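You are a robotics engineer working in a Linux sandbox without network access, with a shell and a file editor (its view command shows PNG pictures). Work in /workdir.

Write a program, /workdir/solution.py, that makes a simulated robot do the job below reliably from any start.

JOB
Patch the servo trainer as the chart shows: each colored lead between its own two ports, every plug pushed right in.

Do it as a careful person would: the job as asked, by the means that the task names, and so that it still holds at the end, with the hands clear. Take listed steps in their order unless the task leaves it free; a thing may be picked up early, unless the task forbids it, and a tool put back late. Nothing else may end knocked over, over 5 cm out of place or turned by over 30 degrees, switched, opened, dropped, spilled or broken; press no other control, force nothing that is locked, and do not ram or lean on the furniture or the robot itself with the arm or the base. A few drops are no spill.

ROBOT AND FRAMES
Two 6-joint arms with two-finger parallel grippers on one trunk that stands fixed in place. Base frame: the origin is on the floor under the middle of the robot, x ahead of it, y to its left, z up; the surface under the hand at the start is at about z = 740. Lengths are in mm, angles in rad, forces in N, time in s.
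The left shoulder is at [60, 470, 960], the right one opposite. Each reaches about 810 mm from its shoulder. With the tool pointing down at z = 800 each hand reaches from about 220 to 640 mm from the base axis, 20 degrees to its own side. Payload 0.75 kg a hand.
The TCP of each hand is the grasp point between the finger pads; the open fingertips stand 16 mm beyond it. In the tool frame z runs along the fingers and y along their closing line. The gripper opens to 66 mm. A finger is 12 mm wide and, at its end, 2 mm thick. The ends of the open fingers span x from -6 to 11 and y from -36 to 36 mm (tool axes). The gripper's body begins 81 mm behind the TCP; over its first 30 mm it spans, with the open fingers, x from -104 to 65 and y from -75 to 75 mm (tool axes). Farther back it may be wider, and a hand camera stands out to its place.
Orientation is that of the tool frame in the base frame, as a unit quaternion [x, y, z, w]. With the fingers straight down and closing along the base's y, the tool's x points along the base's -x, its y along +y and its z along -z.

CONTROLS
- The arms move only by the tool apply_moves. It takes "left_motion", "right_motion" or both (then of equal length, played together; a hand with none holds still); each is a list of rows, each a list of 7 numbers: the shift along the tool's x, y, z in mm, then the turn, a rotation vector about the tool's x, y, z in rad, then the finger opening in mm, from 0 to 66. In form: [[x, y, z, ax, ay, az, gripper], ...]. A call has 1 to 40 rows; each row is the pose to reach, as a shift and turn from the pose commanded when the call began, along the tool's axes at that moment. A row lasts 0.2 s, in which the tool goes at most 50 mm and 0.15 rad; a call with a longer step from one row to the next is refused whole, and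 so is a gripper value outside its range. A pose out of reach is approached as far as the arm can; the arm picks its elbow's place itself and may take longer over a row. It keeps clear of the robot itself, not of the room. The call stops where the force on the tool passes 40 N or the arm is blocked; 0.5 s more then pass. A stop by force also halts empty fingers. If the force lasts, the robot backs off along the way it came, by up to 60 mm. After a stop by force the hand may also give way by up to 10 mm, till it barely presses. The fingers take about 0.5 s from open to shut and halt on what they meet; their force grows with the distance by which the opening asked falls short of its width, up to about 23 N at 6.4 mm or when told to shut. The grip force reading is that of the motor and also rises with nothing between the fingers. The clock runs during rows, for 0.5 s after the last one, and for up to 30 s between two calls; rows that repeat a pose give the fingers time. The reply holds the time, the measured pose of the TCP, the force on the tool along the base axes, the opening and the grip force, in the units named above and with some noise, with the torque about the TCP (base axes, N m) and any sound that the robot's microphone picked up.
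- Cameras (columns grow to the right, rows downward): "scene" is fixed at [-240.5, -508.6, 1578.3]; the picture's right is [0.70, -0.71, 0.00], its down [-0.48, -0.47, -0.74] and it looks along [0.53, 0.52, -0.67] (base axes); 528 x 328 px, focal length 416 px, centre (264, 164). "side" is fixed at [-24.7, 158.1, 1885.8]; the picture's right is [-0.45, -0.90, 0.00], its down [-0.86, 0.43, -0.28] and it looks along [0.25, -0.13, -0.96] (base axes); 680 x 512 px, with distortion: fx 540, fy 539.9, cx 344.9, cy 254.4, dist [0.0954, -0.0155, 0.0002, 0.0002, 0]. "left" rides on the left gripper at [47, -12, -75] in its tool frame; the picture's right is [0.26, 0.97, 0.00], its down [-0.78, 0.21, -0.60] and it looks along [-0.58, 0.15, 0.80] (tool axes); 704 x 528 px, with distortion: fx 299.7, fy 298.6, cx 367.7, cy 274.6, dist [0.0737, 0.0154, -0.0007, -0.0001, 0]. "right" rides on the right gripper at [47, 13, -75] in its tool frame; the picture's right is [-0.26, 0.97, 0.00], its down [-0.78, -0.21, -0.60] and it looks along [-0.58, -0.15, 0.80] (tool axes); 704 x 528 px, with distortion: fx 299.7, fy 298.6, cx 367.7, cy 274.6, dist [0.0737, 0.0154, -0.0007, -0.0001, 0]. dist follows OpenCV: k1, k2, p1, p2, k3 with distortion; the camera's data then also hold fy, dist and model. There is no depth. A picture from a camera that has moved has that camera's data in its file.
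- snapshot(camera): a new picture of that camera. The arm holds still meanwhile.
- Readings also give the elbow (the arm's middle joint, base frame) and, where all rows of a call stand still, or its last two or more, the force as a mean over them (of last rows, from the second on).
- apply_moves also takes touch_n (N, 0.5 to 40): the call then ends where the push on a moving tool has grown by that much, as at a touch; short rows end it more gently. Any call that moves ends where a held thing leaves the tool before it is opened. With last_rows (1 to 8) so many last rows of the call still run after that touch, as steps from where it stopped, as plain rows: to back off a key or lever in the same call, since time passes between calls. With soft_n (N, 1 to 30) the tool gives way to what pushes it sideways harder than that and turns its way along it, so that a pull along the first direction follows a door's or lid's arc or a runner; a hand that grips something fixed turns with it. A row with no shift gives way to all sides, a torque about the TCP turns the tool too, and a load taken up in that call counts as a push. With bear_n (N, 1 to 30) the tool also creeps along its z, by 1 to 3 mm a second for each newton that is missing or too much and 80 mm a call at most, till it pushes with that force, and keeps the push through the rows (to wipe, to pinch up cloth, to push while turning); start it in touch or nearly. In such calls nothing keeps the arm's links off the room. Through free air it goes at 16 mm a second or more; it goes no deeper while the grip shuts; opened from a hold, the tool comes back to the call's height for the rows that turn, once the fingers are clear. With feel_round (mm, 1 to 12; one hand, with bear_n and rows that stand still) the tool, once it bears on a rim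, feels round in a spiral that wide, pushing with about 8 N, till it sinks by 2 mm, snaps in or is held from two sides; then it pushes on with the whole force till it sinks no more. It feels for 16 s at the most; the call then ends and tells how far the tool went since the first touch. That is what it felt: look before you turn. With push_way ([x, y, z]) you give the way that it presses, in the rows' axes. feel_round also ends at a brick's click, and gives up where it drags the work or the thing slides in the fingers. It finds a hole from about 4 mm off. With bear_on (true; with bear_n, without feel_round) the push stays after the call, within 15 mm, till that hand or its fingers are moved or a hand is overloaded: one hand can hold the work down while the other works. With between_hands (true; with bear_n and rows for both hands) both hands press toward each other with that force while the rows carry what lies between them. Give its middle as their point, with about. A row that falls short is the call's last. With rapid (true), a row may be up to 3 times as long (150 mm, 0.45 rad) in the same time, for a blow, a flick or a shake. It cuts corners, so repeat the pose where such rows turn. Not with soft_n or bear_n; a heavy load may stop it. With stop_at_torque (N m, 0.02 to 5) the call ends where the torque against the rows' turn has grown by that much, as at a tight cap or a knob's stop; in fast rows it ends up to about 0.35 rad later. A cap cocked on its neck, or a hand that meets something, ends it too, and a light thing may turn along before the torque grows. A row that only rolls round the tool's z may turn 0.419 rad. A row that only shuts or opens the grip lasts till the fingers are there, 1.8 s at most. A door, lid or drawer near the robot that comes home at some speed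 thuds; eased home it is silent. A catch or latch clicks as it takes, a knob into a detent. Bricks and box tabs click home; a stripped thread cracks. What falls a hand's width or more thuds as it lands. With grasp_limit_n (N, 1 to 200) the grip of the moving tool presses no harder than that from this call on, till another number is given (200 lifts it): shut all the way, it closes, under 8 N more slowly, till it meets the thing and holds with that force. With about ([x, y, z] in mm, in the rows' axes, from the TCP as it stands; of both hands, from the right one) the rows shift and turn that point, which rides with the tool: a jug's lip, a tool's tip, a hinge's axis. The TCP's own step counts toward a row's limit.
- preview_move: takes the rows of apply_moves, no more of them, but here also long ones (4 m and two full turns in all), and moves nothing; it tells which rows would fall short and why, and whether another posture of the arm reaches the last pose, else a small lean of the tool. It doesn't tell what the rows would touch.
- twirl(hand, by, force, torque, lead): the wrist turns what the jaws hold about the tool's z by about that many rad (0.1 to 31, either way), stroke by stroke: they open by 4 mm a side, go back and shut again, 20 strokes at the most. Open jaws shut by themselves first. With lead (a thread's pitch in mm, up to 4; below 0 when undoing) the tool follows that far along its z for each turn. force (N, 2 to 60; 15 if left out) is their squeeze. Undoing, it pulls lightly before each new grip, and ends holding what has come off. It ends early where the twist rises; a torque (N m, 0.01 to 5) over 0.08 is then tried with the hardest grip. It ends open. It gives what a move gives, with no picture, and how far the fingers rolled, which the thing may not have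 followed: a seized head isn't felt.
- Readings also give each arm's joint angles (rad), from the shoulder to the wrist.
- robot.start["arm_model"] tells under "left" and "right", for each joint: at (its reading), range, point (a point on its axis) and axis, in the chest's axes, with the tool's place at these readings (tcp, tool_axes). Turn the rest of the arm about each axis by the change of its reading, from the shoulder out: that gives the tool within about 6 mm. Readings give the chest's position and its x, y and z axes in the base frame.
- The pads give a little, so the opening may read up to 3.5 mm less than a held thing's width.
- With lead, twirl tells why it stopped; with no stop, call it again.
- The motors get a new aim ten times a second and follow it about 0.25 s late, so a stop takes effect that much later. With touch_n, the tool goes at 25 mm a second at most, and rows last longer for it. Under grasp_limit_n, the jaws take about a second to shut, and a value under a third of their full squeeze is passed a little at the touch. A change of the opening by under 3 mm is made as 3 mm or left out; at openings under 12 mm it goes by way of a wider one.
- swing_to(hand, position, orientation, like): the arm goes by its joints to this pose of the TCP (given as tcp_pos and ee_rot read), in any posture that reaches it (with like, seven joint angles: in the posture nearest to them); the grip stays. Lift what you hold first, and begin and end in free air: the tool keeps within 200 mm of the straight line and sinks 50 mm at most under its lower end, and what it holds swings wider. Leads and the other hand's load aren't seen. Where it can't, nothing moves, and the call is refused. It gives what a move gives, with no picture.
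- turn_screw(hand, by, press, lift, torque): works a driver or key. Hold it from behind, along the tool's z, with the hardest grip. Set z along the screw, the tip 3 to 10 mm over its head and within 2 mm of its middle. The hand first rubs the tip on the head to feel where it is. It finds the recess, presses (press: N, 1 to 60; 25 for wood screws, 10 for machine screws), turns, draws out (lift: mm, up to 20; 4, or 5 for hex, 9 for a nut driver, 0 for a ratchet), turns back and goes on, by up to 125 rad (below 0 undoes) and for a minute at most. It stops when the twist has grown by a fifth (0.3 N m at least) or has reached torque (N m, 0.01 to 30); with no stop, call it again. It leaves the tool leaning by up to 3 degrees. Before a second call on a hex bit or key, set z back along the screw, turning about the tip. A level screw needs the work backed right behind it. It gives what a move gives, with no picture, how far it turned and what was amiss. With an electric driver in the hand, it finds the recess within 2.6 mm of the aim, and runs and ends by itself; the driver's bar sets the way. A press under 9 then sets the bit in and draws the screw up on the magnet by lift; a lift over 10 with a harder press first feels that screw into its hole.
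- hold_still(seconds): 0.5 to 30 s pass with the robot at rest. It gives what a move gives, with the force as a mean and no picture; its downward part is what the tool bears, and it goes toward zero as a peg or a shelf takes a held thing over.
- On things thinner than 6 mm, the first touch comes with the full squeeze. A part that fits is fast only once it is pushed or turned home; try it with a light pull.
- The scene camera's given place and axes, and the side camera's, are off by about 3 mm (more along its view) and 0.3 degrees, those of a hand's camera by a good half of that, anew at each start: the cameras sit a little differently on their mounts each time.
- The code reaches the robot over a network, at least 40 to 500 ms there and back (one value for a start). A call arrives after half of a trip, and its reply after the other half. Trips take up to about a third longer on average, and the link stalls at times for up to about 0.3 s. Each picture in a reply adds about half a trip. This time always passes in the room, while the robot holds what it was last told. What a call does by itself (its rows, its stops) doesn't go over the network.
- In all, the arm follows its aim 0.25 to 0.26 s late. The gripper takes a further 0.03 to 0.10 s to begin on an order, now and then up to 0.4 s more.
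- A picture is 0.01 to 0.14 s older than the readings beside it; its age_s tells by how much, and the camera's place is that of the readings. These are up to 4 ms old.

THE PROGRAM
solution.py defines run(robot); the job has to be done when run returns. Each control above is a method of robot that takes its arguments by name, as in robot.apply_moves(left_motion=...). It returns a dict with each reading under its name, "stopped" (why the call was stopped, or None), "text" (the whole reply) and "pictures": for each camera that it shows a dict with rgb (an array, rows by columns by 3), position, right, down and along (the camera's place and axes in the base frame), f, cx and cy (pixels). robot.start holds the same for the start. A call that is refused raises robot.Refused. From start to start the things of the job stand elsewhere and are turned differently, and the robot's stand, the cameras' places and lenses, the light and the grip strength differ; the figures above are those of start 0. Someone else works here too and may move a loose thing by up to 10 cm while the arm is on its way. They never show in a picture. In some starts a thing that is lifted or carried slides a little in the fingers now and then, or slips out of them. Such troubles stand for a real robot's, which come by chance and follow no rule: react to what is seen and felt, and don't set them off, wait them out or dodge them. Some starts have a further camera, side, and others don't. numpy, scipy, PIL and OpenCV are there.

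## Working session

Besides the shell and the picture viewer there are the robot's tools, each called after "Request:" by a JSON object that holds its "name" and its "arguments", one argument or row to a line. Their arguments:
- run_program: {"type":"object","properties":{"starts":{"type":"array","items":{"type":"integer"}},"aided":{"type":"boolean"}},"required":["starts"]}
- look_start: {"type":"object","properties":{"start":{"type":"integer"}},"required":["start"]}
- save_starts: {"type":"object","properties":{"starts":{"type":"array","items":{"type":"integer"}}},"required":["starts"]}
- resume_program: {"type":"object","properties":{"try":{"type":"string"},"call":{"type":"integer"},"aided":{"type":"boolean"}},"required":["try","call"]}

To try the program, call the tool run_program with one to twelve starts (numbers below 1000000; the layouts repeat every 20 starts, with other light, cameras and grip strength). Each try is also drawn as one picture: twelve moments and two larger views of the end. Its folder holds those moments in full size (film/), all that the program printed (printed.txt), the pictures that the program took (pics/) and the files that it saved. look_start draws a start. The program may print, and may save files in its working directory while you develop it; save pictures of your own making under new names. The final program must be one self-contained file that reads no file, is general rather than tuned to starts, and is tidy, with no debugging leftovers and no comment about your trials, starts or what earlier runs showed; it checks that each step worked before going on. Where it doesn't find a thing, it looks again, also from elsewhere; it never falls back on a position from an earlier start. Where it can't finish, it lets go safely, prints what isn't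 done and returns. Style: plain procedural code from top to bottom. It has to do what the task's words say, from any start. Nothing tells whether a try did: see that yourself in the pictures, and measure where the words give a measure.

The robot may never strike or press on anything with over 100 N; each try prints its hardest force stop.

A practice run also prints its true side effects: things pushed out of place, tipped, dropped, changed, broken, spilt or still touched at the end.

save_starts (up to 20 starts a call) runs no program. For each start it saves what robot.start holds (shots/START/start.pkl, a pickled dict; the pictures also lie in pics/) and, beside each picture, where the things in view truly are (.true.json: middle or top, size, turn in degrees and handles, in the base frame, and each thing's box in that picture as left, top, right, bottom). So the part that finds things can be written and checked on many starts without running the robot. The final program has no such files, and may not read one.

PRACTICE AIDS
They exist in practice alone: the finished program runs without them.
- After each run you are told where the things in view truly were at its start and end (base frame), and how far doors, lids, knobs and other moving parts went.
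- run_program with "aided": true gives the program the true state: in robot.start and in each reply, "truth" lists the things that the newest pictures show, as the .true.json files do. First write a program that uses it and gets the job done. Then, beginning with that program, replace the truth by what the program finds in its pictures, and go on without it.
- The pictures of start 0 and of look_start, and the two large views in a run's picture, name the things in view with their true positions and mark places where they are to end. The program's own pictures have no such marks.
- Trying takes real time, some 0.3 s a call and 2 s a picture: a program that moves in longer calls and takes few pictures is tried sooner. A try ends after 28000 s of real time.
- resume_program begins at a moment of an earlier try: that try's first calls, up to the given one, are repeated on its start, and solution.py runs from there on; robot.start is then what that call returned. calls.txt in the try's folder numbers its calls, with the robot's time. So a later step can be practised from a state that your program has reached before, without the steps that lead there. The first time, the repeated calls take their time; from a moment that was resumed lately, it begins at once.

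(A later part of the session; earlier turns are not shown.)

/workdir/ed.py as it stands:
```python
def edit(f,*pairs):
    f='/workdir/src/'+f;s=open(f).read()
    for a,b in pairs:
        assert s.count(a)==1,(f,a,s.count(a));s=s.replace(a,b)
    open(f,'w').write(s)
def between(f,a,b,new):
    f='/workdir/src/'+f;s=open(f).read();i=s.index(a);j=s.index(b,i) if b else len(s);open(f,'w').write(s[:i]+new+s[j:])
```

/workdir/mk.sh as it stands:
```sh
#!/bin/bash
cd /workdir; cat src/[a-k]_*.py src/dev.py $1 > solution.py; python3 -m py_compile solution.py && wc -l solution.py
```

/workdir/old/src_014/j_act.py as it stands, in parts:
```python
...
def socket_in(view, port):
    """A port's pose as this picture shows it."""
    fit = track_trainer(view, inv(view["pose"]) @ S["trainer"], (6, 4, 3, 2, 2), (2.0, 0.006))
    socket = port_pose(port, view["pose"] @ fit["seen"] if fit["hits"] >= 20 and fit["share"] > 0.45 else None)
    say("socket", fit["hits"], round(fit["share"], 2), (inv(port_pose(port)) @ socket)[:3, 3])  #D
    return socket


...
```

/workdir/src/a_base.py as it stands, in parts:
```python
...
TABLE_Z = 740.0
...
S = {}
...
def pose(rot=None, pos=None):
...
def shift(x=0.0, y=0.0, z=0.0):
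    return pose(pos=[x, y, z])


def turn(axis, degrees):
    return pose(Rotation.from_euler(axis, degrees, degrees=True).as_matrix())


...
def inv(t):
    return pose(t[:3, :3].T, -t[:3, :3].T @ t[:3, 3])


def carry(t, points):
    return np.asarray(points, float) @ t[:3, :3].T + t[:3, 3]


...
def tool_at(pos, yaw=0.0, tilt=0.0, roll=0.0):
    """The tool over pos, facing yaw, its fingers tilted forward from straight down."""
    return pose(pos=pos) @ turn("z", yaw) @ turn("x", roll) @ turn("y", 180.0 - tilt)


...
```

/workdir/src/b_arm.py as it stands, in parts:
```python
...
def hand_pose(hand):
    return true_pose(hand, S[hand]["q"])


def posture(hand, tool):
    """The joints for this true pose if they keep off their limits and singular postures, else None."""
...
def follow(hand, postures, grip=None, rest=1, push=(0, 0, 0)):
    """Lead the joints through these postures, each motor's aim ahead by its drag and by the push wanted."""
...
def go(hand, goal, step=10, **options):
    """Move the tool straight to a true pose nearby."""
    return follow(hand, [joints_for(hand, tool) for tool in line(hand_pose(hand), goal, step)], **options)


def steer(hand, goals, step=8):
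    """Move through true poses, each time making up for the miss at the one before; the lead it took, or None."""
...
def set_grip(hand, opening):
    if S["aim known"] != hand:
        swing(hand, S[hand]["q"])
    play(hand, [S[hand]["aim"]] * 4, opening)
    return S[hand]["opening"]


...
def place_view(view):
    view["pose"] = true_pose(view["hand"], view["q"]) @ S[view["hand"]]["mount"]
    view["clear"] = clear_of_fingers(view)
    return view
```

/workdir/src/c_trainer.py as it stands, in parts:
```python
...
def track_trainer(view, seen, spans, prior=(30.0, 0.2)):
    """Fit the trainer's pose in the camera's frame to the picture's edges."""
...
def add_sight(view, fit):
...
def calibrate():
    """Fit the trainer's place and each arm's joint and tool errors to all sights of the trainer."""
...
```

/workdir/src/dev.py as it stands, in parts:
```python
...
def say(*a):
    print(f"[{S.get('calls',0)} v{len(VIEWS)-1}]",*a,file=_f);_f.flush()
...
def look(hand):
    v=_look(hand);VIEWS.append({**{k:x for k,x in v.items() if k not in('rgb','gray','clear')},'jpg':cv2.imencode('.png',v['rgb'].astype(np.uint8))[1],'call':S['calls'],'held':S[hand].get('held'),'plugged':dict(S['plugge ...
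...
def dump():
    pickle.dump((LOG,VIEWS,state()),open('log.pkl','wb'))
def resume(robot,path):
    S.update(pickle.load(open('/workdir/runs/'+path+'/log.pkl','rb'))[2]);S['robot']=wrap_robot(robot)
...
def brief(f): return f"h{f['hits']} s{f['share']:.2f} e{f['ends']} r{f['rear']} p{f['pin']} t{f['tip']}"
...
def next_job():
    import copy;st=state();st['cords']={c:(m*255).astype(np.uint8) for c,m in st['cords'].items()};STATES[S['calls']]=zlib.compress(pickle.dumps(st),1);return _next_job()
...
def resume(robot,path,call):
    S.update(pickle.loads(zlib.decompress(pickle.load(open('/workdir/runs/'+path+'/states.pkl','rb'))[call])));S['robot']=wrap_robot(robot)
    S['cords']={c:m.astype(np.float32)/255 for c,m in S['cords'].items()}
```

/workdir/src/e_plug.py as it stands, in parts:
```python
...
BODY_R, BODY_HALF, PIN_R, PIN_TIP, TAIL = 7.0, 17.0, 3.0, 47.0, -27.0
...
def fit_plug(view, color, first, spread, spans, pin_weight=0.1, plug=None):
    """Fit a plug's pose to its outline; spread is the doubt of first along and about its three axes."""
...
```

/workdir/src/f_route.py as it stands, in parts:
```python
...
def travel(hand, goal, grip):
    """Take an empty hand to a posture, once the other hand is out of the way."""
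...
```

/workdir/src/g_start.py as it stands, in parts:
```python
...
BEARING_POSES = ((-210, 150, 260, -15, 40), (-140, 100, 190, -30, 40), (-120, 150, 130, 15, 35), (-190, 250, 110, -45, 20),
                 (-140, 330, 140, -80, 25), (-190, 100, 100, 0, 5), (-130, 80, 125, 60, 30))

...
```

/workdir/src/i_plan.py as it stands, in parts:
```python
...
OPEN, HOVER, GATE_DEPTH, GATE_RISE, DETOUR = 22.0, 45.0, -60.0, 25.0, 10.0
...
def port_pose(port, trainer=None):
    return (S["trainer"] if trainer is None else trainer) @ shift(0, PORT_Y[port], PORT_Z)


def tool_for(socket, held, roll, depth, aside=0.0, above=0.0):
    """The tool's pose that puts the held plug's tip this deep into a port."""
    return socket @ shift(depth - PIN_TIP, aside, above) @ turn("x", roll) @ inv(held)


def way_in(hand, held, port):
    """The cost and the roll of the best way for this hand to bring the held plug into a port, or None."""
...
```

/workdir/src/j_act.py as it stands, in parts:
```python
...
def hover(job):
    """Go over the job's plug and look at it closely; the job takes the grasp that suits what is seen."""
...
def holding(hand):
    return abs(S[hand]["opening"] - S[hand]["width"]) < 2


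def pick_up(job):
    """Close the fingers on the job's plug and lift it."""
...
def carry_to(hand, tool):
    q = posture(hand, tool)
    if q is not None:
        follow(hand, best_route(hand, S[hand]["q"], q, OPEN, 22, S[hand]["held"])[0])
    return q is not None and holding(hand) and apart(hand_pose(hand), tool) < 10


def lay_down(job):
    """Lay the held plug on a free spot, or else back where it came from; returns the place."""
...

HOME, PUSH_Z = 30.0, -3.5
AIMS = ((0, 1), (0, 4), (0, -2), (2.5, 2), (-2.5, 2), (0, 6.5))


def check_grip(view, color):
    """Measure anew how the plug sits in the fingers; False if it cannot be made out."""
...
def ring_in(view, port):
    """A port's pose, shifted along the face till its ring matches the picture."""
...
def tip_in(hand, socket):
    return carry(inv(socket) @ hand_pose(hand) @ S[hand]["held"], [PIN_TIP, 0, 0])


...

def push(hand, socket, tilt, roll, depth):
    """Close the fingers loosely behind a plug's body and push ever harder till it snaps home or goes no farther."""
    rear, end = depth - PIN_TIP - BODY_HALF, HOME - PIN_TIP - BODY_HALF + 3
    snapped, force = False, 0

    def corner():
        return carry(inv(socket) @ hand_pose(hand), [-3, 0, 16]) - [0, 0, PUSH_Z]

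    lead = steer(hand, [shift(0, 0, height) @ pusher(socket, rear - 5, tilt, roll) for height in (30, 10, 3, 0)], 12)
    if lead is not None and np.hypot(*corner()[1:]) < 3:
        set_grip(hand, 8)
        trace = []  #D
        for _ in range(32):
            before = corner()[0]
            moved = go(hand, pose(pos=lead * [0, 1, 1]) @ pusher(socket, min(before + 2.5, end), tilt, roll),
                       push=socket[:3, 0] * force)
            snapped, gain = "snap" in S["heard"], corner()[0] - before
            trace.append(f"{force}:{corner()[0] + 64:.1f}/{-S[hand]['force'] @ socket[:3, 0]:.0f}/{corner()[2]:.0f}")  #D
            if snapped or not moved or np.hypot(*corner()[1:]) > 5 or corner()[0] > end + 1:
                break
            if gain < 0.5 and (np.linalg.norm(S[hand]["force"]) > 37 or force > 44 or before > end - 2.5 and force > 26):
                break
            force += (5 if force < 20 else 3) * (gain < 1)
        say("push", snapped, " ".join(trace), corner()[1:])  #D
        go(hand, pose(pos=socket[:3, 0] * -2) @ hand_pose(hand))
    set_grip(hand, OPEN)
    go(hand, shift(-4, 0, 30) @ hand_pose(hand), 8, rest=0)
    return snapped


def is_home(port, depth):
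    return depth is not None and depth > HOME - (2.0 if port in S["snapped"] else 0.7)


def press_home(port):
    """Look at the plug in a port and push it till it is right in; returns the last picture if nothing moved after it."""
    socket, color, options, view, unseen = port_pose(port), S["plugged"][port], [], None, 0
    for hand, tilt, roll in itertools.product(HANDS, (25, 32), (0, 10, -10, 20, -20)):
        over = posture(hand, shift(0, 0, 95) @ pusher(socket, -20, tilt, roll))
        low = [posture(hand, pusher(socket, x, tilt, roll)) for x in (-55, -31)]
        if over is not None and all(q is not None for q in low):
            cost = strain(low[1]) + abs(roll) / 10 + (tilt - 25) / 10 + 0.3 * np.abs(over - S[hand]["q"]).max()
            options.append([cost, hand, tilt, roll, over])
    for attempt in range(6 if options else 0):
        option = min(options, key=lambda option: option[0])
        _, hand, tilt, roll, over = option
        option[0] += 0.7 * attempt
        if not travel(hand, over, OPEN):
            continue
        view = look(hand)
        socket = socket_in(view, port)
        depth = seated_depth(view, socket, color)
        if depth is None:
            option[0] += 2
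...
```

```bash
cd /workdir; cat src/i_plan.py; sed -n '/^def socket_in/,/^def tip_in/p' old/src_014/j_act.py; cat off.py x.py
```

```text
# ---------------------------------------------------------------- what lies where

def free_ports(color):
    return [port for port in S["wiring"][color] if port not in S["plugged"]]


def lying(color):
    return [plug for plug in S["lying"] if plug["color"] == color]


def cord_length(color):
    return np.ptp(PORT_Y[list(S["wiring"][color])]) + 180


def note_table(view):
    """Bring the map of the cords and the list of loose plugs up to date with a picture."""
    if view is None:
        return
    flats, shown = flat_masks(view, 4.0)
    for color in COLORS:
        S["cords"][color][shown] = flats[color][shown]
    found = plugs_on_table(view, [color for color in COLORS if free_ports(color)], S["lying"])
    for plug in S["lying"]:
        outline = carry(local(plug["pose"]), block_points((-20, -9, 0), (20, 9, 0), 8))
        again = [new for new in found if new["color"] == plug["color"] and apart(new["pose"], plug["pose"]) < 25]
        for new in again:
            vote = new["sure"] + 0.8 * plug["sure"] * (new["pose"][:3, 0] @ plug["pose"][:3, 0])
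            new.update(pose=new["pose"] @ turn("z", 180 * (vote < 0)), sure=min(abs(vote), 1.0))
        if not again and on_map(shown.astype(np.float32), outline).min() < 0.5:
            found.append({**plug, "view": None})
    found = [{"view": view, **plug} for plug in found]
    found.sort(key=lambda plug: -(plug["share"] + min(plug["sure"], 0.5) + 0.3 * (plug["view"] is view)))
    S["lying"] = [plug for color in COLORS
                  for plug in [plug for plug in found if plug["color"] == color][:len(free_ports(color))]]


def forget(plug):
    S["lying"] = [other for other in S["lying"] if other is not plug]


def litter(color, points):
    """The share of these points of the trainer's frame on which other leads lie."""
    return np.max([on_map(S["cords"][other], points) for other in COLORS if other != color], axis=0).mean(-1)


def missing():
    return {color for color in COLORS if len(lying(color)) < len(free_ports(color))}


def search_table(near, everywhere=False):
    """Look over the table, the nearest places first, till every loose plug is known."""
    rounds = (([(x, y) for x in (-230, -70) for y in (-400, -150, 150, 400)], 400, (-7, 8, 22)),
              ([(x, y) for x in (-30, -150, -260) for y in (-480, -280, -60, 60, 280, 480)], 300, (22, 8, -7)))
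    for spots, distance, tilts in rounds:
        while spots and (everywhere or missing() - S["sought"]):
            near = min(spots, key=lambda spot: np.hypot(spot[0] - near[0], spot[1] - near[1]))
            spots.remove(near)
            note_table(look_at((*near, 0), distance, tilts))
        everywhere = False
    S["sought"] = missing()
    say("search done; missing", missing())  #D


# ---------------------------------------------------------------- planning

OPEN, HOVER, GATE_DEPTH, GATE_RISE, DETOUR = 22.0, 45.0, -60.0, 25.0, 10.0


def all_grasps():
    """Ways to take a lying plug, as the tool's pose in its frame, with the lowest fingertip just over the table."""
    grasps = []
    for (station, a), (tilt, b), roll, flip in itertools.product(
            ((-3, 0), (4, 1), (-9, 1.5), (32, 7)), ((25, 0), (15, 0.5), (35, 4), (5, 3)), (0, 10, -10, 20, -20, 28, -28), (0, 180)):
        t, r = np.radians(tilt), np.radians(abs(roll))
        bite = (BODY_R - 0.5 - 5 * np.sin(t) * np.cos(r) - 10.5 * np.sin(r)) / (np.cos(t) * np.cos(r))
        if bite > 0.9:
            grasps.append({"tool": tool_at([station, 0, 0], flip, tilt, roll) @ shift(-2, 0, bite - 16), "station": station,
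                           "name": (station, tilt, roll, flip), "cost": a + b + 1.5 * (abs(roll) / 10) ** 1.7,
                           "direct": not flip and station < BODY_HALF and abs(roll) <= 10})
    return grasps


GRASPS = all_grasps()


def levelled(plug):
    return pose(pos=plug[:3, 3]) @ turn("z", heading(plug))


def pinched(held):
    """A plug's pose in the tool's frame once the fingers have squared it up, its z toward the wrist."""
    pitch = np.degrees(np.arctan2(-held[2, 0], held[0, 0]))
    return shift(held[0, 3], 0, held[2, 3]) @ turn("y", pitch) @ turn("x", 180 * (abs(pitch) < 90))


def port_pose(port, trainer=None):
    return (S["trainer"] if trainer is None else trainer) @ shift(0, PORT_Y[port], PORT_Z)


def tool_for(socket, held, roll, depth, aside=0.0, above=0.0):
    """The tool's pose that puts the held plug's tip this deep into a port."""
    return socket @ shift(depth - PIN_TIP, aside, above) @ turn("x", roll) @ inv(held)


def way_in(hand, held, port):
    """The cost and the roll of the best way for this hand to bring the held plug into a port, or None."""
    options = []
    for roll in (0, 10, -10, 20, -20):
        gate = posture(hand, tool_for(port_pose(port), held, roll, GATE_DEPTH, 0, GATE_RISE))
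        deep = posture(hand, tool_for(port_pose(port), held, roll, 20))
        if gate is not None and deep is not None:
            options.append((max(strain(gate), strain(deep)) + abs(roll) / 10, roll, deep))
    for cost, roll, deep in sorted(options, key=lambda option: option[0]):
        if clearance(hand, deep, OPEN) > 2:
            return cost, roll
    return None


def best_grasp(color, plug, port, limit=np.inf, grasps=GRASPS, hands=HANDS):
    """The cheapest grasp of a lying plug; it is direct if the same grip can take the plug into the port."""
    plug, best, ways = levelled(plug), None, {}
    crowding = {station: 25 * litter(color, carry(local(plug), block_points((station - 8, -14, 0), (station + 8, 14, 0), 2)))
                for station in {grasp["station"] for grasp in grasps}}
    ranked = [(grasp["cost"] + crowding[grasp["station"]] + 3 * S["tried"].count((color, grasp["name"])), grasp) for grasp in grasps]
    for base, grasp in sorted(ranked, key=lambda item: item[0]):
        for hand in hands if base + DETOUR * (not grasp["direct"]) < limit else ():
            tool = plug @ grasp["tool"]
            low = posture(hand, tool)
            high = None if low is None else posture(hand, shift(0, 0, HOVER) @ tool)
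            if high is None:
                continue
            key = (hand,) + grasp["name"][:2]
            if grasp["direct"] and key not in ways:
                ways[key] = way_in(hand, pinched(inv(grasp["tool"])), port)
            way = grasp["direct"] and ways[key]
            cost = base + max(strain(low), strain(high)) + (min(way[0], DETOUR) if way else DETOUR)
            if cost < limit:
                gap = min(clearance(hand, low, OPEN), clearance(hand, high, OPEN))
                cost += max(4 - gap, 0)
                if gap > 1 and cost < limit:
                    best, limit = {"cost": cost, "hand": hand, "grasp": grasp, "tool": tool, "direct": bool(way)}, cost
    return best


def spot_cost(color, spots):
    """How ill-suited these places of the trainer's frame are for a loose plug to lie."""
    spots = np.asarray(spots, float)
    around = spots[..., None, :2] + block_points((-24, -24, 0), (24, 24, 0), 4)[::2, :2]
    under_ports = np.clip(spots[..., 0] + 130, 0, None) * (np.abs(spots[..., 1]) < BOX_SIZE[1] + 40)
    by_stand = np.clip(STAND_X + 90 - S["trainer"][0, 3] - spots[..., 0], 0, None)
    return 20 * litter(color, around) + under_ports / 6 + by_stand / 15


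def best_lane(plug, mate, port):
    """How far from the face to carry a plug so that its loose mate is dragged to a good place: cost, lane, place."""
    start, options = local(plug["pose"])[:2, 3], []
    for lane in np.arange(GATE_DEPTH - PIN_TIP, STAND_X + 115 - S["trainer"][0, 3], -50):
        end, length = local(mate["pose"])[:2, 3], cord_length(plug["color"]) + 35
        for a, b in itertools.pairwise([start, (lane, PORT_Y[port]), (-30, PORT_Y[port])]):
            for point in np.linspace(a, b, 20):
                end = point + (end - point) * min(1, length / (np.linalg.norm(end - point) + 1e-6))
        dragged = np.linalg.norm(end - local(mate["pose"])[:2, 3]) > 15
        options.append((float(spot_cost(plug["color"], end)) * dragged - lane / 60 - 2, lane, end))
    return min(options, key=lambda option: option[0])


def harm(plug, port):
    """What filling this port now does to loose plugs: it may shut them in, or pin down a cord that must move."""
    total = 0.0
    for other in S["lying"]:
        x, y = local(other["pose"])[:2, 3] - [0, PORT_Y[port]]
        if other is not plug and abs(y) < 55:
            total += 50 if x > -90 else 4 if x > -150 else 0
        if other["color"] != plug["color"] and all(y * (PORT_Y[own] - PORT_Y[port]) < 0 for own in S["wiring"][other["color"]]):
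            beneath = block_points((-140, PORT_Y[port] - 10, 0), (-10, PORT_Y[port] + 10, 0), 2)
            total += 8 * (on_map(S["cords"][other["color"]], beneath).mean() > 0.015)
    return total


def next_job():
    """The loose plug to take next with its port; aside is set if it only has to be moved out of the way."""
    jobs = []
    for plug in S["lying"]:
        color, (x, y) = plug["color"], local(plug["pose"])[:2, 3]
        mate = next((other for other in lying(color) if other is not plug), None)
        for port in free_ports(color):
            job = {"plug": plug, "port": port, "lane": GATE_DEPTH - PIN_TIP, "mate": mate, "aside": False}
            cost = abs(y - PORT_Y[port]) / 150 - x / 60 + 4 * S["setbacks"].count(color) - 12 * (len(free_ports(color)) == 1)
            cost -= 6 * ramp(plug["pose"][0, 3], STAND_X + 80, STAND_X + 40)
            if mate:
                drag_cost, job["lane"], job["end"] = best_lane(plug, mate, port)
                twin = sum(S["wiring"][color]) - port
                cost += drag_cost + 12 * ((job["end"][1] - PORT_Y[port]) * (PORT_Y[twin] - PORT_Y[port]) < 0)
            jobs.append((cost + harm(plug, port), job))
            if x > -90 and abs(y) < BOX_SIZE[1] + 25:
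                jobs.append((cost + 40, {**job, "aside": True}))
    best, least = None, np.inf
    for cost, job in sorted(jobs, key=lambda item: item[0]):
        plan = best_grasp(job["plug"]["color"], job["plug"]["pose"], job["port"], least - cost) if cost < least else None
        if plan:
            best, least = {**job, **plan}, cost + plan["cost"]
    return best


def best_spot(hand, held, job):
    """The tool's pose for laying the held plug where it can be taken straight to its port, or at least nearer to that."""
    color, port, start = job["plug"]["color"], job["port"], local(hand_pose(hand) @ held)
    grid = np.array(list(itertools.product((-110, -135, -160, -190), range(-440, 441, 40), range(-150, 181, 30))), float)
    costs = (spot_cost(color, grid) + np.hypot(*(grid[:, :2] - start[:2, 3]).T) / 100
             + np.abs(grid[:, 1] - PORT_Y[port]) / 150 + np.abs(wrap(grid[:, 2] - heading(start))) / 45)
    tails = grid[:, :2] + TAIL * np.c_[np.cos(np.radians(grid[:, 2])), np.sin(np.radians(grid[:, 2]))]
    for anchor in set(S["wiring"][color]) & set(S["plugged"]):
        costs[np.hypot(tails[:, 0] + 60, tails[:, 1] - PORT_Y[anchor]) > cord_length(color) - 45] = np.inf
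    if job["mate"]:
        mate = local(job["mate"]["pose"])[:2, 3]
        x, y = (grid[:, :2] - mate).T
        costs += np.maximum(np.abs(wrap(grid[:, 2] - np.degrees(np.arctan2(y, x)))) - 30, 0) / 10
        costs += np.maximum(np.linalg.norm(start[:2, 3] - mate) - np.hypot(x, y), 0) / 20
    fingers = np.r_[on_finger(FINGER_POINTS, 1, 17), on_finger(FINGER_POINTS, -1, 17)]
    best, least = None, np.inf
    for k in np.argsort(costs):
        spot = S["trainer"] @ shift(grid[k, 0], grid[k, 1], BODY_R + 1) @ turn("z", grid[k, 2])
        for roll in (0, 15, -15) if costs[k] < least else ():
            tool = spot @ turn("x", roll) @ inv(held)
            tool = shift(0, 0, max(1 - carry(local(tool), fingers)[:, 2].min(), 0)) @ tool
            low, high = posture(hand, tool), posture(hand, shift(0, 0, HOVER) @ tool)
            if low is not None and high is not None and clearance(hand, low, OPEN) > 3:
                cost = costs[k] + strain(low) + abs(roll) / 15
                onward = best_grasp(color, spot, port, min(least - cost, DETOUR))
                cost += onward["cost"] if onward else DETOUR + 5
                if cost < least:
                    best, least = tool, cost
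                break
    return best
def socket_in(view, port):
    """A port's pose as this picture shows it."""
    fit = track_trainer(view, inv(view["pose"]) @ S["trainer"], (6, 4, 3, 2, 2), (2.0, 0.006))
    socket = port_pose(port, view["pose"] @ fit["seen"] if fit["hits"] >= 20 and fit["share"] > 0.45 else None)
    say("socket", fit["hits"], round(fit["share"], 2), (inv(port_pose(port)) @ socket)[:3, 3])  #D
    return socket


def tip_in(hand, socket):
import pickle,time,glob,json,sys
exec(''.join(open(f).read() for f in sorted(glob.glob('src/[a-k]_*.py'))))
from lib0 import mont
np.set_printoptions(suppress=True,linewidth=200,precision=1)
def say(*a):print(*a)
def load(run):
    LOG,V,S0=pickle.load(open(glob.glob(f'runs/{run}*/log.pkl')[0],'rb'))
    S.clear();S.update(S0)
    for v in V:
        if 'jpg' in v:continue
        v['rgb']=v['rgb'].astype(np.float32);v['gray']=cv2.GaussianBlur(v['rgb'].mean(2),(0,0),.7)
    return LOG,V
def repose(v):
    v['pose']=true_pose(v['hand'],v['q'])@S[v['hand']]['mount'];return v
def u8(a,g=1): return np.clip(255*(np.maximum(np.nan_to_num(a),0)/255.)**g,0,255).astype(np.uint8)
def save(name,im): cv2.imwrite('v/'+name+'.png',np.ascontiguousarray(im[:,:,::-1]))
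def plane(v,T,xr,yr,s,g=1,grid=10):
    X,Y=np.meshgrid(np.arange(*xr,s),np.arange(*yr,s));im=u8(sample(v['rgb'],project(v,carry(T,np.stack([X,Y,X*0],-1))),0.),g).copy()
    if grid:
        for x in range(int(np.ceil(xr[0]/grid))*grid,int(xr[1]),grid):
            c=int(round((x-xr[0])/s));im[::4,c]=(255,0,255) if x else (255,0,0);cv2.putText(im,str(x),(c+1,9),0,.33,(0,0,255),1)
        for y in range(int(np.ceil(yr[0]/grid))*grid,int(yr[1]),grid):
            c=int(round((y-yr[0])/s));im[c,::4]=(255,0,255) if y else (255,0,0);cv2.putText(im,str(y),(0,c-1),0,.33,(0,0,255),1)
    return im

def get(V,k):
    v=dict(V[k])
    if 'jpg' in v:v['rgb']=cv2.imdecode(v['jpg'],1).astype(np.float32);v['gray']=cv2.GaussianBlur(v['rgb'].mean(2),(0,0),.7);S['plugged']=v['plugged']
    return place_view(v)
def where(p):T=local(p);return f"({T[0,3]:.0f},{T[1,3]:.0f},{T[2,3]:.1f},{heading(T):.0f})"
def brief(f): return f"h{f['hits']} s{f['share']:.2f} e{f['ends']} r{f['rear']} p{f['pin']} t{f['tip']}"
def run(robot):
    try:
        resume(robot,'014_start23',108);S['calls']=108
        job=next_job();do_job(job)
    finally: dump()
```

```bash
cd /workdir; ls runs | tail -20; ls runs/014_start23; cat runs/014_start23/log.txt | sed -n 1,90p | cut -c1-260
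```

```text
004_start3
005_start3
006_start3
007_start3
008_start3
009_start3
010_start3
011_start5
012_start20
012_start24
012_start27
012_start29
012_start32
012_start36
013_start23
014_start21
014_start23
014_start24
014_start32
015_start23
calls.txt
film
film.png
log.pkl
log.txt
pics
printed.txt
solution.py
states.pkl
[2 v-1] trainer guess [522. -38. 740.]
[2 v-1] travel failed -3.562747356453997
[4 v-1] travel failed -3.6603040249885908
[7 v0] left sight 462 0.81
[9 v1] left sight 124 0.67
[11 v2] left sight 251 0.83
[13 v3] left sight 215 0.96
[15 v4] left sight 142 0.78
[17 v5] left sight 102 0.65
[17 v5] left (array([ 1.8, -1.7, -1.5]), np.int64(56)) [1.9 7.9 6.7 4.7 8.3 7. ] [512.  -44.7 741.9] [ 0.  -0.5  0.3  1.4  1.7  1.2 -0.5 -1.1  1.  -0.1 -0.2 -1.2]
[18 v5] travel failed -7.626376286780669
[20 v5] travel failed -7.729152916583416
[23 v6] right sight 473 0.88
[25 v7] right sight 155 0.75
[27 v8] right sight 250 0.76
[29 v9] right sight 248 0.81
[31 v10] right sight 150 0.77
[33 v11] right sight 140 0.76
[33 v11] right (array([-1. ,  0.7,  1.5]), np.int64(56)) [2.  8.  6.6 4.7 8.1 6.9 2.5 8.6 6.6 6.5 8.4 6.3] [517.  -39.8 743.6] [ 1.4 -0.2 -0.5 -3.3  1.   1.6  0.2  0.5  1.8  0.4  0.2  1.6]
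[57 v21] search done; missing set()
[57 v21] JOB orange (-90,-355,7.0,-87) -> 11 right (-3, 15, 0, 0) 1.0 True False -107.0
[59 v22] hover (-90,-351,6.7,-88) h47 s0.98 e23 r9 p14 t3 ((-3, 15, 0, 0), np.float64(2.0)) True
[64 v22] grip [-0.4  1.3 -0.9] 12.8 [-2.9 -0.1  3.2]
[68 v23] grip check h27 s1.00 e21 r9 p15 t5 68 [0.1 0.1 0. ] [-0.9  0.6 -0.2] tip [ 0.1 -0.1 -0.4]
[71 v24] grip check h25 s0.96 e20 r9 p14 t5 64 [-0.   0.1  0.2] [-0.8 -0.3  0.1] tip [-0.   0.1  0.4]
[71 v24] socket 21 0.62 [ 2.1  0.9 -0.5]
[80 v24] feed [[-3.5, 0.5, 0.6]] [-3.5, 0.5, 4.5, 8.2, 11.1, 15.6, 17.5] [[17.5, 0.5, 1.3]] [-18.1  -1.4   3. ]
[82 v25] grip check h27 s1.00 e20 r9 p0 t0 47 [-0.1 -0.1 -0.3] [ 1.6  0.8 -0.1] tip [-0.1 -0.1 -0.9]
[82 v25] tip [16.9  0.2  0.2]
[88 v26] socket 137 0.93 [ 2.2  0.7 -0.5]
[88 v26] seated orange 18.5 h40 s0.85 e19 r5 p6 t3
[100 v26] push True 0:14.4/8/-1 5:16.9/12/-0 5:17.6/14/-1 10:18.2/23/-1 15:18.4/31/-1 20:24.2/23/1 20:29.5/26/1 [0.4 1.1]
[108 v27] search done; missing set()
[108 v27] JOB orange (-120,335,7.0,93) -> 2 left (-3, 25, 0, 0) 0.0 True False -107.0
[110 v28] hover (-122,335,6.7,93) h45 s0.96 e22 r7 p16 t4 ((4, 25, 0, 0), np.float32(4.0)) True
[115 v28] grip [-0.8 -0.6  0.2] 12.9 [-2.   2.2  5.6]
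[119 v29] grip check h21 s1.00 e15 r5 p8 t3 47 [1.1 0.1 0.8] [ 0.2 -0.7 -0.1] tip [1.1 0.1 1.4]
[122 v30] grip check h22 s0.96 e17 r6 p11 t3 53 [ 0.  -0.1  0.2] [ 0.2 -0.8 -0.3] tip [ 0.  -0.4  0.8]
[122 v30] socket 23 0.53 [-1.6  1.   0.3]
[129 v30] feed [[-3.6, -1.1, 1.3]] [-3.6, 0.2, 2.8, 3.0, 3.1] [[3.1, -0.8, 0.2]] [-16.5   9.2   5.4]
[132 v31]    other h18 s0.82 e15 r5 p9 t1 43 43
[132 v31] grip check h18 s0.82 e15 r5 p9 t1 43 [-0.2  0.1  0.1] [-1.3 -0.2  0.1] tip [-0.2  0.2  0.2]
[132 v31] socket 20 0.5 [-1.7  0.9  0.5]
[143 v31] feed [[-3.8, -0.1, 3.0]] [-3.8, -0.6, 2.5, 4.8, 5.2, 8.3, 9.5, 9.6, 9.7] [[9.7, -1.4, 6.5]] [-22.6  12.3   6.5]
[146 v32]    other h22 s1.00 e15 r5 p10 t5 52 36
[146 v32] grip check h22 s1.00 e15 r5 p10 t5 52 [-1.  -0.1  0.3] [-1.   7.1  0.2] tip [-1.4  0.  -5.5]
[146 v32] socket 25 0.76 [ 0.4 -0.4 -0.2]
[152 v32] feed [[-2.8, 1.2, -1.2]] [-2.8, -1.7, -1.5, -1.4] [[-1.4, -1.1, -4.3]] [-13.2   8.2   3.3]
[155 v33] grip check h22 s0.96 e16 r6 p11 t5 54 [-0.1 -0.1  0. ] [0.6 0.1 0.1] tip [-0.1  0.  -0. ]
[155 v33] socket 39 0.89 [ 0.8 -0.2  0.2]
[164 v33] feed [[-3.7, 1.6, 0.3]] [-3.7, -2.3, -0.8, -0.4, 0.4, 0.9, 1.3] [[1.3, -0.2, 2.4]] [-2.2 -2.3 -8.2]
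[167 v34] grip check h22 s0.96 e16 r6 p11 t5 54 [-0.2 -0.   0. ] [0.  0.5 0. ] tip [-0.2 -0.  -0.4]
[167 v34] socket 30 0.67 [ 0.9 -0.3 -0.2]
[172 v34] feed [[-2.8, -4.9, 0.8]] [-2.8, -2.7, -2.6] [[-2.6, -4.5, 0.9]] [-6.7  1.  -6.7]
[175 v35] grip check h22 s1.00 e15 r5 p9 t4 50 [-0.   0.   0.1] [-0.2 -0.2  0.1] tip [-0.   0.1  0.2]
[175 v35] socket 42 0.91 [ 0.8 -0.2  0.3]
[181 v35] feed [[-4.4, 1.0, 2.7]] [-4.4, -2.3, -2.4, -2.1] [[-2.1, -1.6, 4.8]] [-12.7   5.4   4. ]
[182 v35] lay down at (-135,160,9.6,0)
[191 v36] search done; missing set()
[191 v36] JOB orange (-126,166,7.0,-10) -> 2 left (-3, 15, 0, 0) 0.5 True False -107.0
[193 v37] hover (-127,166,6.8,-10) h43 s0.91 e19 r5 p7 t0 ((-3, 15, 0, 0), np.float32(2.2)) True
[198 v37] grip [ 0.4 -1.6 -0.6] 12.8 [-3.4  4.5  3.8]
[202 v38] grip check h27 s0.96 e21 r9 p7 t0 55 [1.2 0.3 0.6] [-0.  -0.1 -0.1] tip [1.2 0.2 0.7]
[205 v39] grip check h27 s1.00 e21 r7 p14 t4 66 [-0.1  0.  -0. ] [-0.8  0.1 -0. ] tip [-0.1  0.  -0.1]
[205 v39] socket 20 0.74 [ 0.3 -0.3  0.2]
[212 v39] feed [[-4.0, 0.7, 0.8]] [-4.0, -0.6, 1.7, 1.9, 2.1] [[2.1, -1.7, -1.4]] [-19.1  11.1   4.8]
[215 v40] grip check h24 s0.89 e19 r7 p14 t4 61 [-0.   0.1  0.2] [-0.7 -1.   0.4] tip [-0.   0.4  1. ]
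[215 v40] socket 20 0.87 [ 1.1 -0.1  0. ]
[222 v40] feed [[-2.4, -1.1, 3.3]] [-2.4, 0.8, 3.2, 3.6, 3.9] [[3.9, 0.1, 3.2]] [-4.6 -0.8 -5.9]
[225 v41] grip check h25 s0.93 e20 r7 p14 t4 63 [ 0.  -0.1 -0.1] [ 0.1  0.9 -0.1] tip [ 0.  -0.2 -0.8]
[225 v41] socket 20 0.77 [ 1.3 -0.3 -0.2]
[232 v41] feed [[-5.1, 0.8, -5.4]] [-5.1, -1.5, 0.6, 0.6, 0.9] [[0.9, -3.0, -1.0]] [-5.7 -2.7 -4.5]
[235 v42] grip check h25 s0.93 e21 r7 p8 t0 54 [-0.1  0.  -0. ] [ 0.3 -0.  -0.1] tip [-0.1 -0.   0. ]
[235 v42] socket 21 0.88 [ 1.1 -0.3  0.1]
[246 v42] feed [[-4.0, 1.6, 0.6]] [-4.0, 0.4, 1.8, 2.0, 8.3, 8.6, 9.8, 10.0, 10.1] [[10.1, -0.5, 2.5]] [-6.4 -3.5 -3.5]
[249 v43] grip check h24 s0.92 e19 r8 p11 t1 55 [-0.1 -0.1  0. ] [ 0.8  0.9 -0.4] tip [-0.1 -0.4 -0.7]
[249 v43] socket 20 0.74 [ 1.2 -0.  -0. ]
[255 v43] feed [[-4.2, -1.4, 1.2]] [-4.2, -0.2, 0.3, 0.5] [[0.5, -4.1, 2.2]] [-12.4   5.8  -5.7]
[258 v44] grip check h23 s0.88 e19 r7 p14 t4 60 [-0.2  0.   0.1] [-0.3  0.  -0.1] tip [-0.2 -0.1  0. ]
[258 v44] socket 16 0.59 [0. 0. 0.]
[265 v44] feed [[-6.7, 0.0, 4.3]] [-6.7, -2.1, 1.5, 1.9, 2.0] [[2.0, -1.4, 5.3]] [ 5.1 -8.6 -7.5]
[266 v44] lay down at (-135,120,9.0,0)
[275 v45] search done; missing set()
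[275 v45] JOB orange (-133,123,7.0,0) -> 2 left (4, 25, 0, 0) 1.0 True False -107.0
[277 v46] hover (-135,123,6.9,-2) h39 s0.83 e15 r0 p5 t0 ((4, 25, 0, 0), np.float32(1.0)) True
[282 v46] grip [-0.2 -0.4 -0.1] 12.8 [-1.2  3.1  5.5]
[286 v47] grip check h23 s0.92 e16 r6 p7 t1 47 [0.8 0.3 0.6] [-1.   0.9 -0.4] tip [ 0.8  0.  -0.2]
[289 v48] grip check h22 s0.88 e16 r7 p9 t2 49 [0.1 0.  0.2] [ 0.1  0.6 -0.2] tip [ 0.1 -0.1 -0.2]
[289 v48] socket 24 0.53 [ 0.9 -0.1 -0. ]
[295 v48] feed [[-2.5, -0.4, 0.9]] [-2.5, 1.1, 1.3, 1.3] [[1.3, -2.0, 0.5]] [-19.9  11.4   6.7]
```

View /workdir/start0/pics/000_side.png

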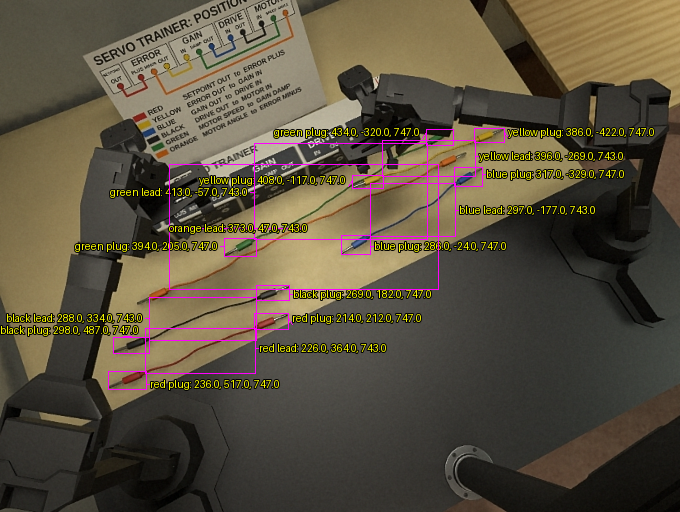

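```bash
cd /workdir; cat ed.py; cat > e1.py <<'EOF'
from ed import edit, between
between('j_act.py','def tip_in(hand, socket):','def is_home(port, depth):','''def socket_in(view, port):
    """A port's pose as a picture from above shows it; the picture also refines the calibration."""
    fit = track_trainer(view, inv(view["pose"]) @ S["trainer"], (6, 4, 3, 2, 2), (2.0, 0.006))
    if fit["hits"] > 120 and len(S["sights"]) < 45 and add_sight(view, fit):
        calibrate()
        place_view(view)
    socket = port_pose(port, view["pose"] @ fit["seen"] if fit["hits"] >= 60 and fit["share"] > 0.45 else None)
    say("socket", fit["hits"], round(fit["share"], 2), (inv(port_pose(port)) @ socket)[:3, 3])  #D
    return socket


def seated_depth(view, socket, color):
    """How deep the plug of this color sits in a port, or None if the picture shows none there."""
    fits = [fit_plug(view, color, socket @ shift(depth - PIN_TIP), (4.0, 0.5, 0.3, 0.15, 0.02, 0.02), (5, 3, 2, 2), 0.0)
            for depth in (30, 26, 22, 18, 14, 10)]
    best = max(fits, key=lambda fit: fit["hits"] + fit["ends"])
    depth = (inv(socket) @ best["pose"])[0, 3] + PIN_TIP
    say("seated", color, round(depth, 1), brief(best))  #D
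    return depth if best["hits"] >= 12 and best["ends"] >= 3 and depth < HOME + 2.5 else None


def point_in(hand, socket, point):
    """Where a point that rides on the tool is in a port's frame."""
    return (inv(socket) @ hand_pose(hand) @ point)[:3, 3]


def creep(hand, socket, point, aims, end, most, lead):
    """Creep along a port's axis till a point on the tool is at end; each stall brings the next aim and a harder push."""
    force, stalls, aims = 0.0, 0, np.array(aims, float)
    trace = []  #D
    for _ in range(50):
        before = point_in(hand, socket, point)
        if before[0] > end or stalls == len(aims):
            break
        goal = socket @ shift(before[0] + 2.5, *(aims[stalls] + lead)) @ inv(point)
        moved = go(hand, goal, push=socket[:3, 0] * force)
        after, load = point_in(hand, socket, point), np.linalg.norm(S[hand]["force"])
        trace.append(f"{force:.0f}:{after[0]:.1f},{after[1]:.1f},{after[2]:.1f}/{-S[hand]['force'] @ socket[:3, 0]:.0f}")  #D
        if not moved or "snap" in S["heard"] or np.linalg.norm(after[1:] - aims[stalls]) > 8:
            break
        lead[:] = np.clip(lead + 0.4 * (aims[stalls] - after[1:]), -4, 4)
        if after[0] < before[0] + 0.7:
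            stalls += 1
            force = min(force + 3 * (load < 34), most)
        elif after[0] > before[0] + 3:
            force = max(force - 4, 0)
    say("creep", S["heard"], " ".join(trace))  #D
    return point_in(hand, socket, point)


def feed(hand, socket, roll):
    """Find the hole with the held plug's tip and push the pin in as far as the grip can; False if it is not found."""
    tip = S[hand]["held"] @ shift(PIN_TIP) @ turn("x", -roll)
    lead = steer(hand, [socket @ shift(depth, *FACE_AIMS[0]) @ inv(tip) for depth in (-9, -6, -3.5)])
    if lead is None:
        return False
    lead = (lead @ socket[:3, :3])[1:]
    entry = creep(hand, socket, tip, FACE_AIMS, 7, 6, lead)
    if entry[0] < 7 or not holding(hand):
        return False
    creep(hand, socket, tip, 0.6 * entry[1:] + WIGGLE[:10], S.get("stop at", HOME + 1), 18, lead)
    return True


def plug_in(job):
    """Carry the held plug to its port and put its pin in far enough to stay."""
    hand, color, port = job["hand"], job["plug"]["color"], job["port"]
    socket, way = port_pose(port), way_in(hand, S[hand]["held"], port)
    for depth in sorted({job["lane"] + PIN_TIP, GATE_DEPTH}):
        if not (way and carry_to(hand, tool_for(socket, S[hand]["held"], way[1], depth, 0, GATE_RISE))):
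            return False
    for _ in range(4):
        check_grip(look(hand), color)
        way = way_in(hand, S[hand]["held"], port)
        if way is None or not holding(hand):
            return False
        steer(hand, [tool_for(socket, S[hand]["held"], way[1], depth, 0, above) for depth, above in ((-32, 6), (-14, 1))], 10)
        if not holding(hand):
            return False
        view = look(hand)
        check_grip(view, color)
        socket = ring_in(view, port)
        if feed(hand, socket, way[1]):
            snapped = "snap" in S["heard"]
            follow(hand, [S[hand]["q"]])
            depth = seated_depth(look(hand), socket, color)
            if snapped:
                S["snapped"].add(port)
            if snapped or depth is not None and depth > STAYS:
                return True
        if not holding(hand):
            return False
        back = carry(inv(socket) @ hand_pose(hand) @ S[hand]["held"], [PIN_TIP, 0, 0])[0] + 15
        go(hand, pose(pos=socket[:3, 0] * -back) @ hand_pose(hand), 6, rest=0)
        go(hand, tool_for(socket, S[hand]["held"], way[1], -45, 0, 15))
    return False


def pusher(tilt, roll):
    """The point of the tool that pushes a plug from behind: just over the front corners of the fingertips."""
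    return inv(turn("x", roll) @ tool_at([0, 0, PUSH_Z], 0, tilt) @ shift(3, 0, -16))


def push(hand, socket, point, depth):
    """Close the fingers loosely behind a plug's body and push ever harder till it snaps home or goes no farther."""
    rear, snapped = depth - PIN_TIP - BODY_HALF, False
    lead = steer(hand, [socket @ shift(rear - 5, 0, height) @ inv(point) for height in (30, 10, 3, 0)], 12)
    if lead is not None and np.hypot(*point_in(hand, socket, point)[1:]) < 3:
        set_grip(hand, 8)
        creep(hand, socket, point, WIGGLE * 0.7, HOME - PIN_TIP - BODY_HALF + 3, 42, (lead @ socket[:3, :3])[1:])
        snapped = "snap" in S["heard"]
        go(hand, pose(pos=socket[:3, 0] * -2) @ hand_pose(hand))
    set_grip(hand, OPEN)
    go(hand, shift(-4, 0, 30) @ hand_pose(hand), 8, rest=0)
    return snapped


''')
edit('j_act.py',
('''HOME, PUSH_Z = 30.0, -3.5
AIMS = ((0, 1), (0, 4), (0, -2), (2.5, 2), (-2.5, 2), (0, 6.5))
''','''HOME, STAYS, PUSH_Z = 30.0, 16.0, -2.5
FACE_AIMS = ((0, 1), (0, 1), (0, 1), (2, 1), (-2, 1), (0, 3.5), (0, -1.5), (2.5, -1), (2.5, 3), (-2.5, 3), (-2.5, -1),
             (0, -3.5), (4, 1), (0, 5.5), (-4, 1))
WIGGLE = np.array([(0, 0)] * 3 + [(1.5, 0), (0, 1.5), (-1.5, 0), (0, -1.5)] * 4)
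'''),
('''        over = posture(hand, shift(0, 0, 95) @ pusher(socket, -20, tilt, roll))
        low = [posture(hand, pusher(socket, x, tilt, roll)) for x in (-55, -31)]
''','''        point = pusher(tilt, roll)
        over, *low = (posture(hand, socket @ shift(x, 0, z) @ inv(point)) for x, z in ((-20, 95), (-55, 0), (-31, 0)))
'''),
('options.append([cost, hand, tilt, roll, over])','options.append([cost, hand, point, over])'),
('_, hand, tilt, roll, over = option','_, hand, point, over = option'),
('push(hand, socket, tilt, roll, depth):\n            S','push(hand, socket, point, depth):\n            S'))
edit('g_start.py',('(-190, 100, 100, 0, 5), (-130, 80, 125, 60, 30))','(-190, 100, 100, 0, 5), (-130, 80, 125, 60, 30), (-45, 60, 155, 0, 25),\n                 (-45, 250, 155, 0, 25))'))
EOF
python3 e1.py
cat > x.py <<'EOF'
def trials(job,ports):
    hand,color=job['hand'],job['plug']['color']
    S['stop at']=15
    for port in ports:
        socket, way = port_pose(port), way_in(hand, S[hand]["held"], port)
        if not way or not holding(hand): say('skip',port);continue
        carry_to(hand, tool_for(socket, S[hand]["held"], way[1], -60, 0, GATE_RISE))
        steer(hand, [tool_for(socket, S[hand]["held"], way[1], depth, 0, above) for depth, above in ((-32, 6), (-14, 1))], 10)
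        view = look(hand);say('PORT',port,way)
        check_grip(view, color)
        socket = ring_in(view, port)
        ok=feed(hand,socket,way[1])
        follow(hand, [S[hand]["q"]])
        d=seated_depth(look(hand), socket, color)
        tip=carry(inv(socket) @ hand_pose(hand) @ S[hand]["held"], [PIN_TIP, 0, 0])
        say('RESULT',port,ok,d,tip)
        go(hand, pose(pos=socket[:3, 0] * -(tip[0]+15)) @ hand_pose(hand), 6, rest=0)
        go(hand, tool_for(socket, S[hand]["held"], way[1], -60, 0, 20))
def run(robot):
    try:
        resume(robot,'014_start23',108);S['calls']=108
        for y in (60,250):
            q=posture('left',tool_at([S['trainer'][0,3]-45,y,TABLE_Z+155],0,25));travel('left',q,66);socket_in(look('left'),2)
        job=next_job()
        hover(job);pick_up(job)
        trials(job,[2,2,2,3,4,5,6,7,2,3,4,5,6,2,2,3,4,5,6,2])
        lay_down(job)
    finally: dump()
EOF
./mk.sh x.py
```

```text
def edit(f,*pairs):
    f='/workdir/src/'+f;s=open(f).read()
    for a,b in pairs:
        assert s.count(a)==1,(f,a,s.count(a));s=s.replace(a,b)
    open(f,'w').write(s)
def between(f,a,b,new):
    f='/workdir/src/'+f;s=open(f).read();i=s.index(a);j=s.index(b,i) if b else len(s);open(f,'w').write(s[:i]+new+s[j:])
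1764 solution.py
```

Request:
{"name": "resume_program", "arguments": {
  "try": "014_start23",
  "call": 108
}}

```text
start 23: the program ran to its end; ended at 689 s after 381 calls; force stops 0; side effects: none; picture: runs/016_start23/film.png
truly, at the start (base frame, mm): red lead middle [257.0, 199.0, 743.0]; red plug middle [262.0, 352.0, 747.0], turned 169.0 degrees; red plug middle [251.0, 46.0, 747.0], turned 7.0 degrees; yellow lead middle [311.0, -271.0, 743.0]; yellow plug middle [314.0, -118.0, 747.0], turned 169.0 degrees; yellow plug middle [309.0, -424.0, 747.0], turned 169.0 degrees; blue lead middle [249.0, -258.0, 743.0]; blue plug middle [256.0, -105.0, 747.0], turned 170.0 degrees; blue plug middle [249.0, -411.0, 747.0], turned 7.0 degrees; black lead middle [340.0, 252.0, 743.0]; black plug middle [343.0, 404.0, 747.0], turned 5.0 degrees; black plug middle [327.0, 99.0, 747.0], turned 169.0 degrees; green lead middle [477.0, 15.0, 743.0]; green plug middle [492.0, 278.0, 747.0], turned 167.0 degrees; green plug middle [465.0, -247.0, 747.0], turned 168.0 degrees; orange lead middle [413.0, -38.0, 743.0]
truly, at the end (base frame, mm): red lead middle [257.0, 199.0, 743.0]; red plug middle [262.0, 352.0, 747.0], turned 169.0 degrees; red plug middle [251.0, 46.0, 747.0], turned 7.0 degrees; yellow lead middle [311.0, -271.0, 743.0]; yellow plug middle [314.0, -118.0, 747.0], turned 168.0 degrees; yellow plug middle [309.0, -424.0, 747.0], turned 169.0 degrees; blue lead middle [249.0, -258.0, 743.0]; blue plug middle [256.0, -105.0, 747.0], turned 170.0 degrees; blue plug middle [249.0, -411.0, 747.0], turned 7.0 degrees; black lead middle [324.0, 249.0, 743.0]; black plug middle [343.0, 401.0, 747.0], turned 2.0 degrees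; black plug middle [294.0, 99.0, 747.0], turned 164.0 degrees; green lead middle [477.0, 15.0, 743.0]; green plug middle [492.0, 278.0, 747.0], turned 167.0 degrees; green plug middle [465.0, -247.0, 747.0], turned 168.0 degrees; orange lead middle [356.0, -89.0, 751.0]
```

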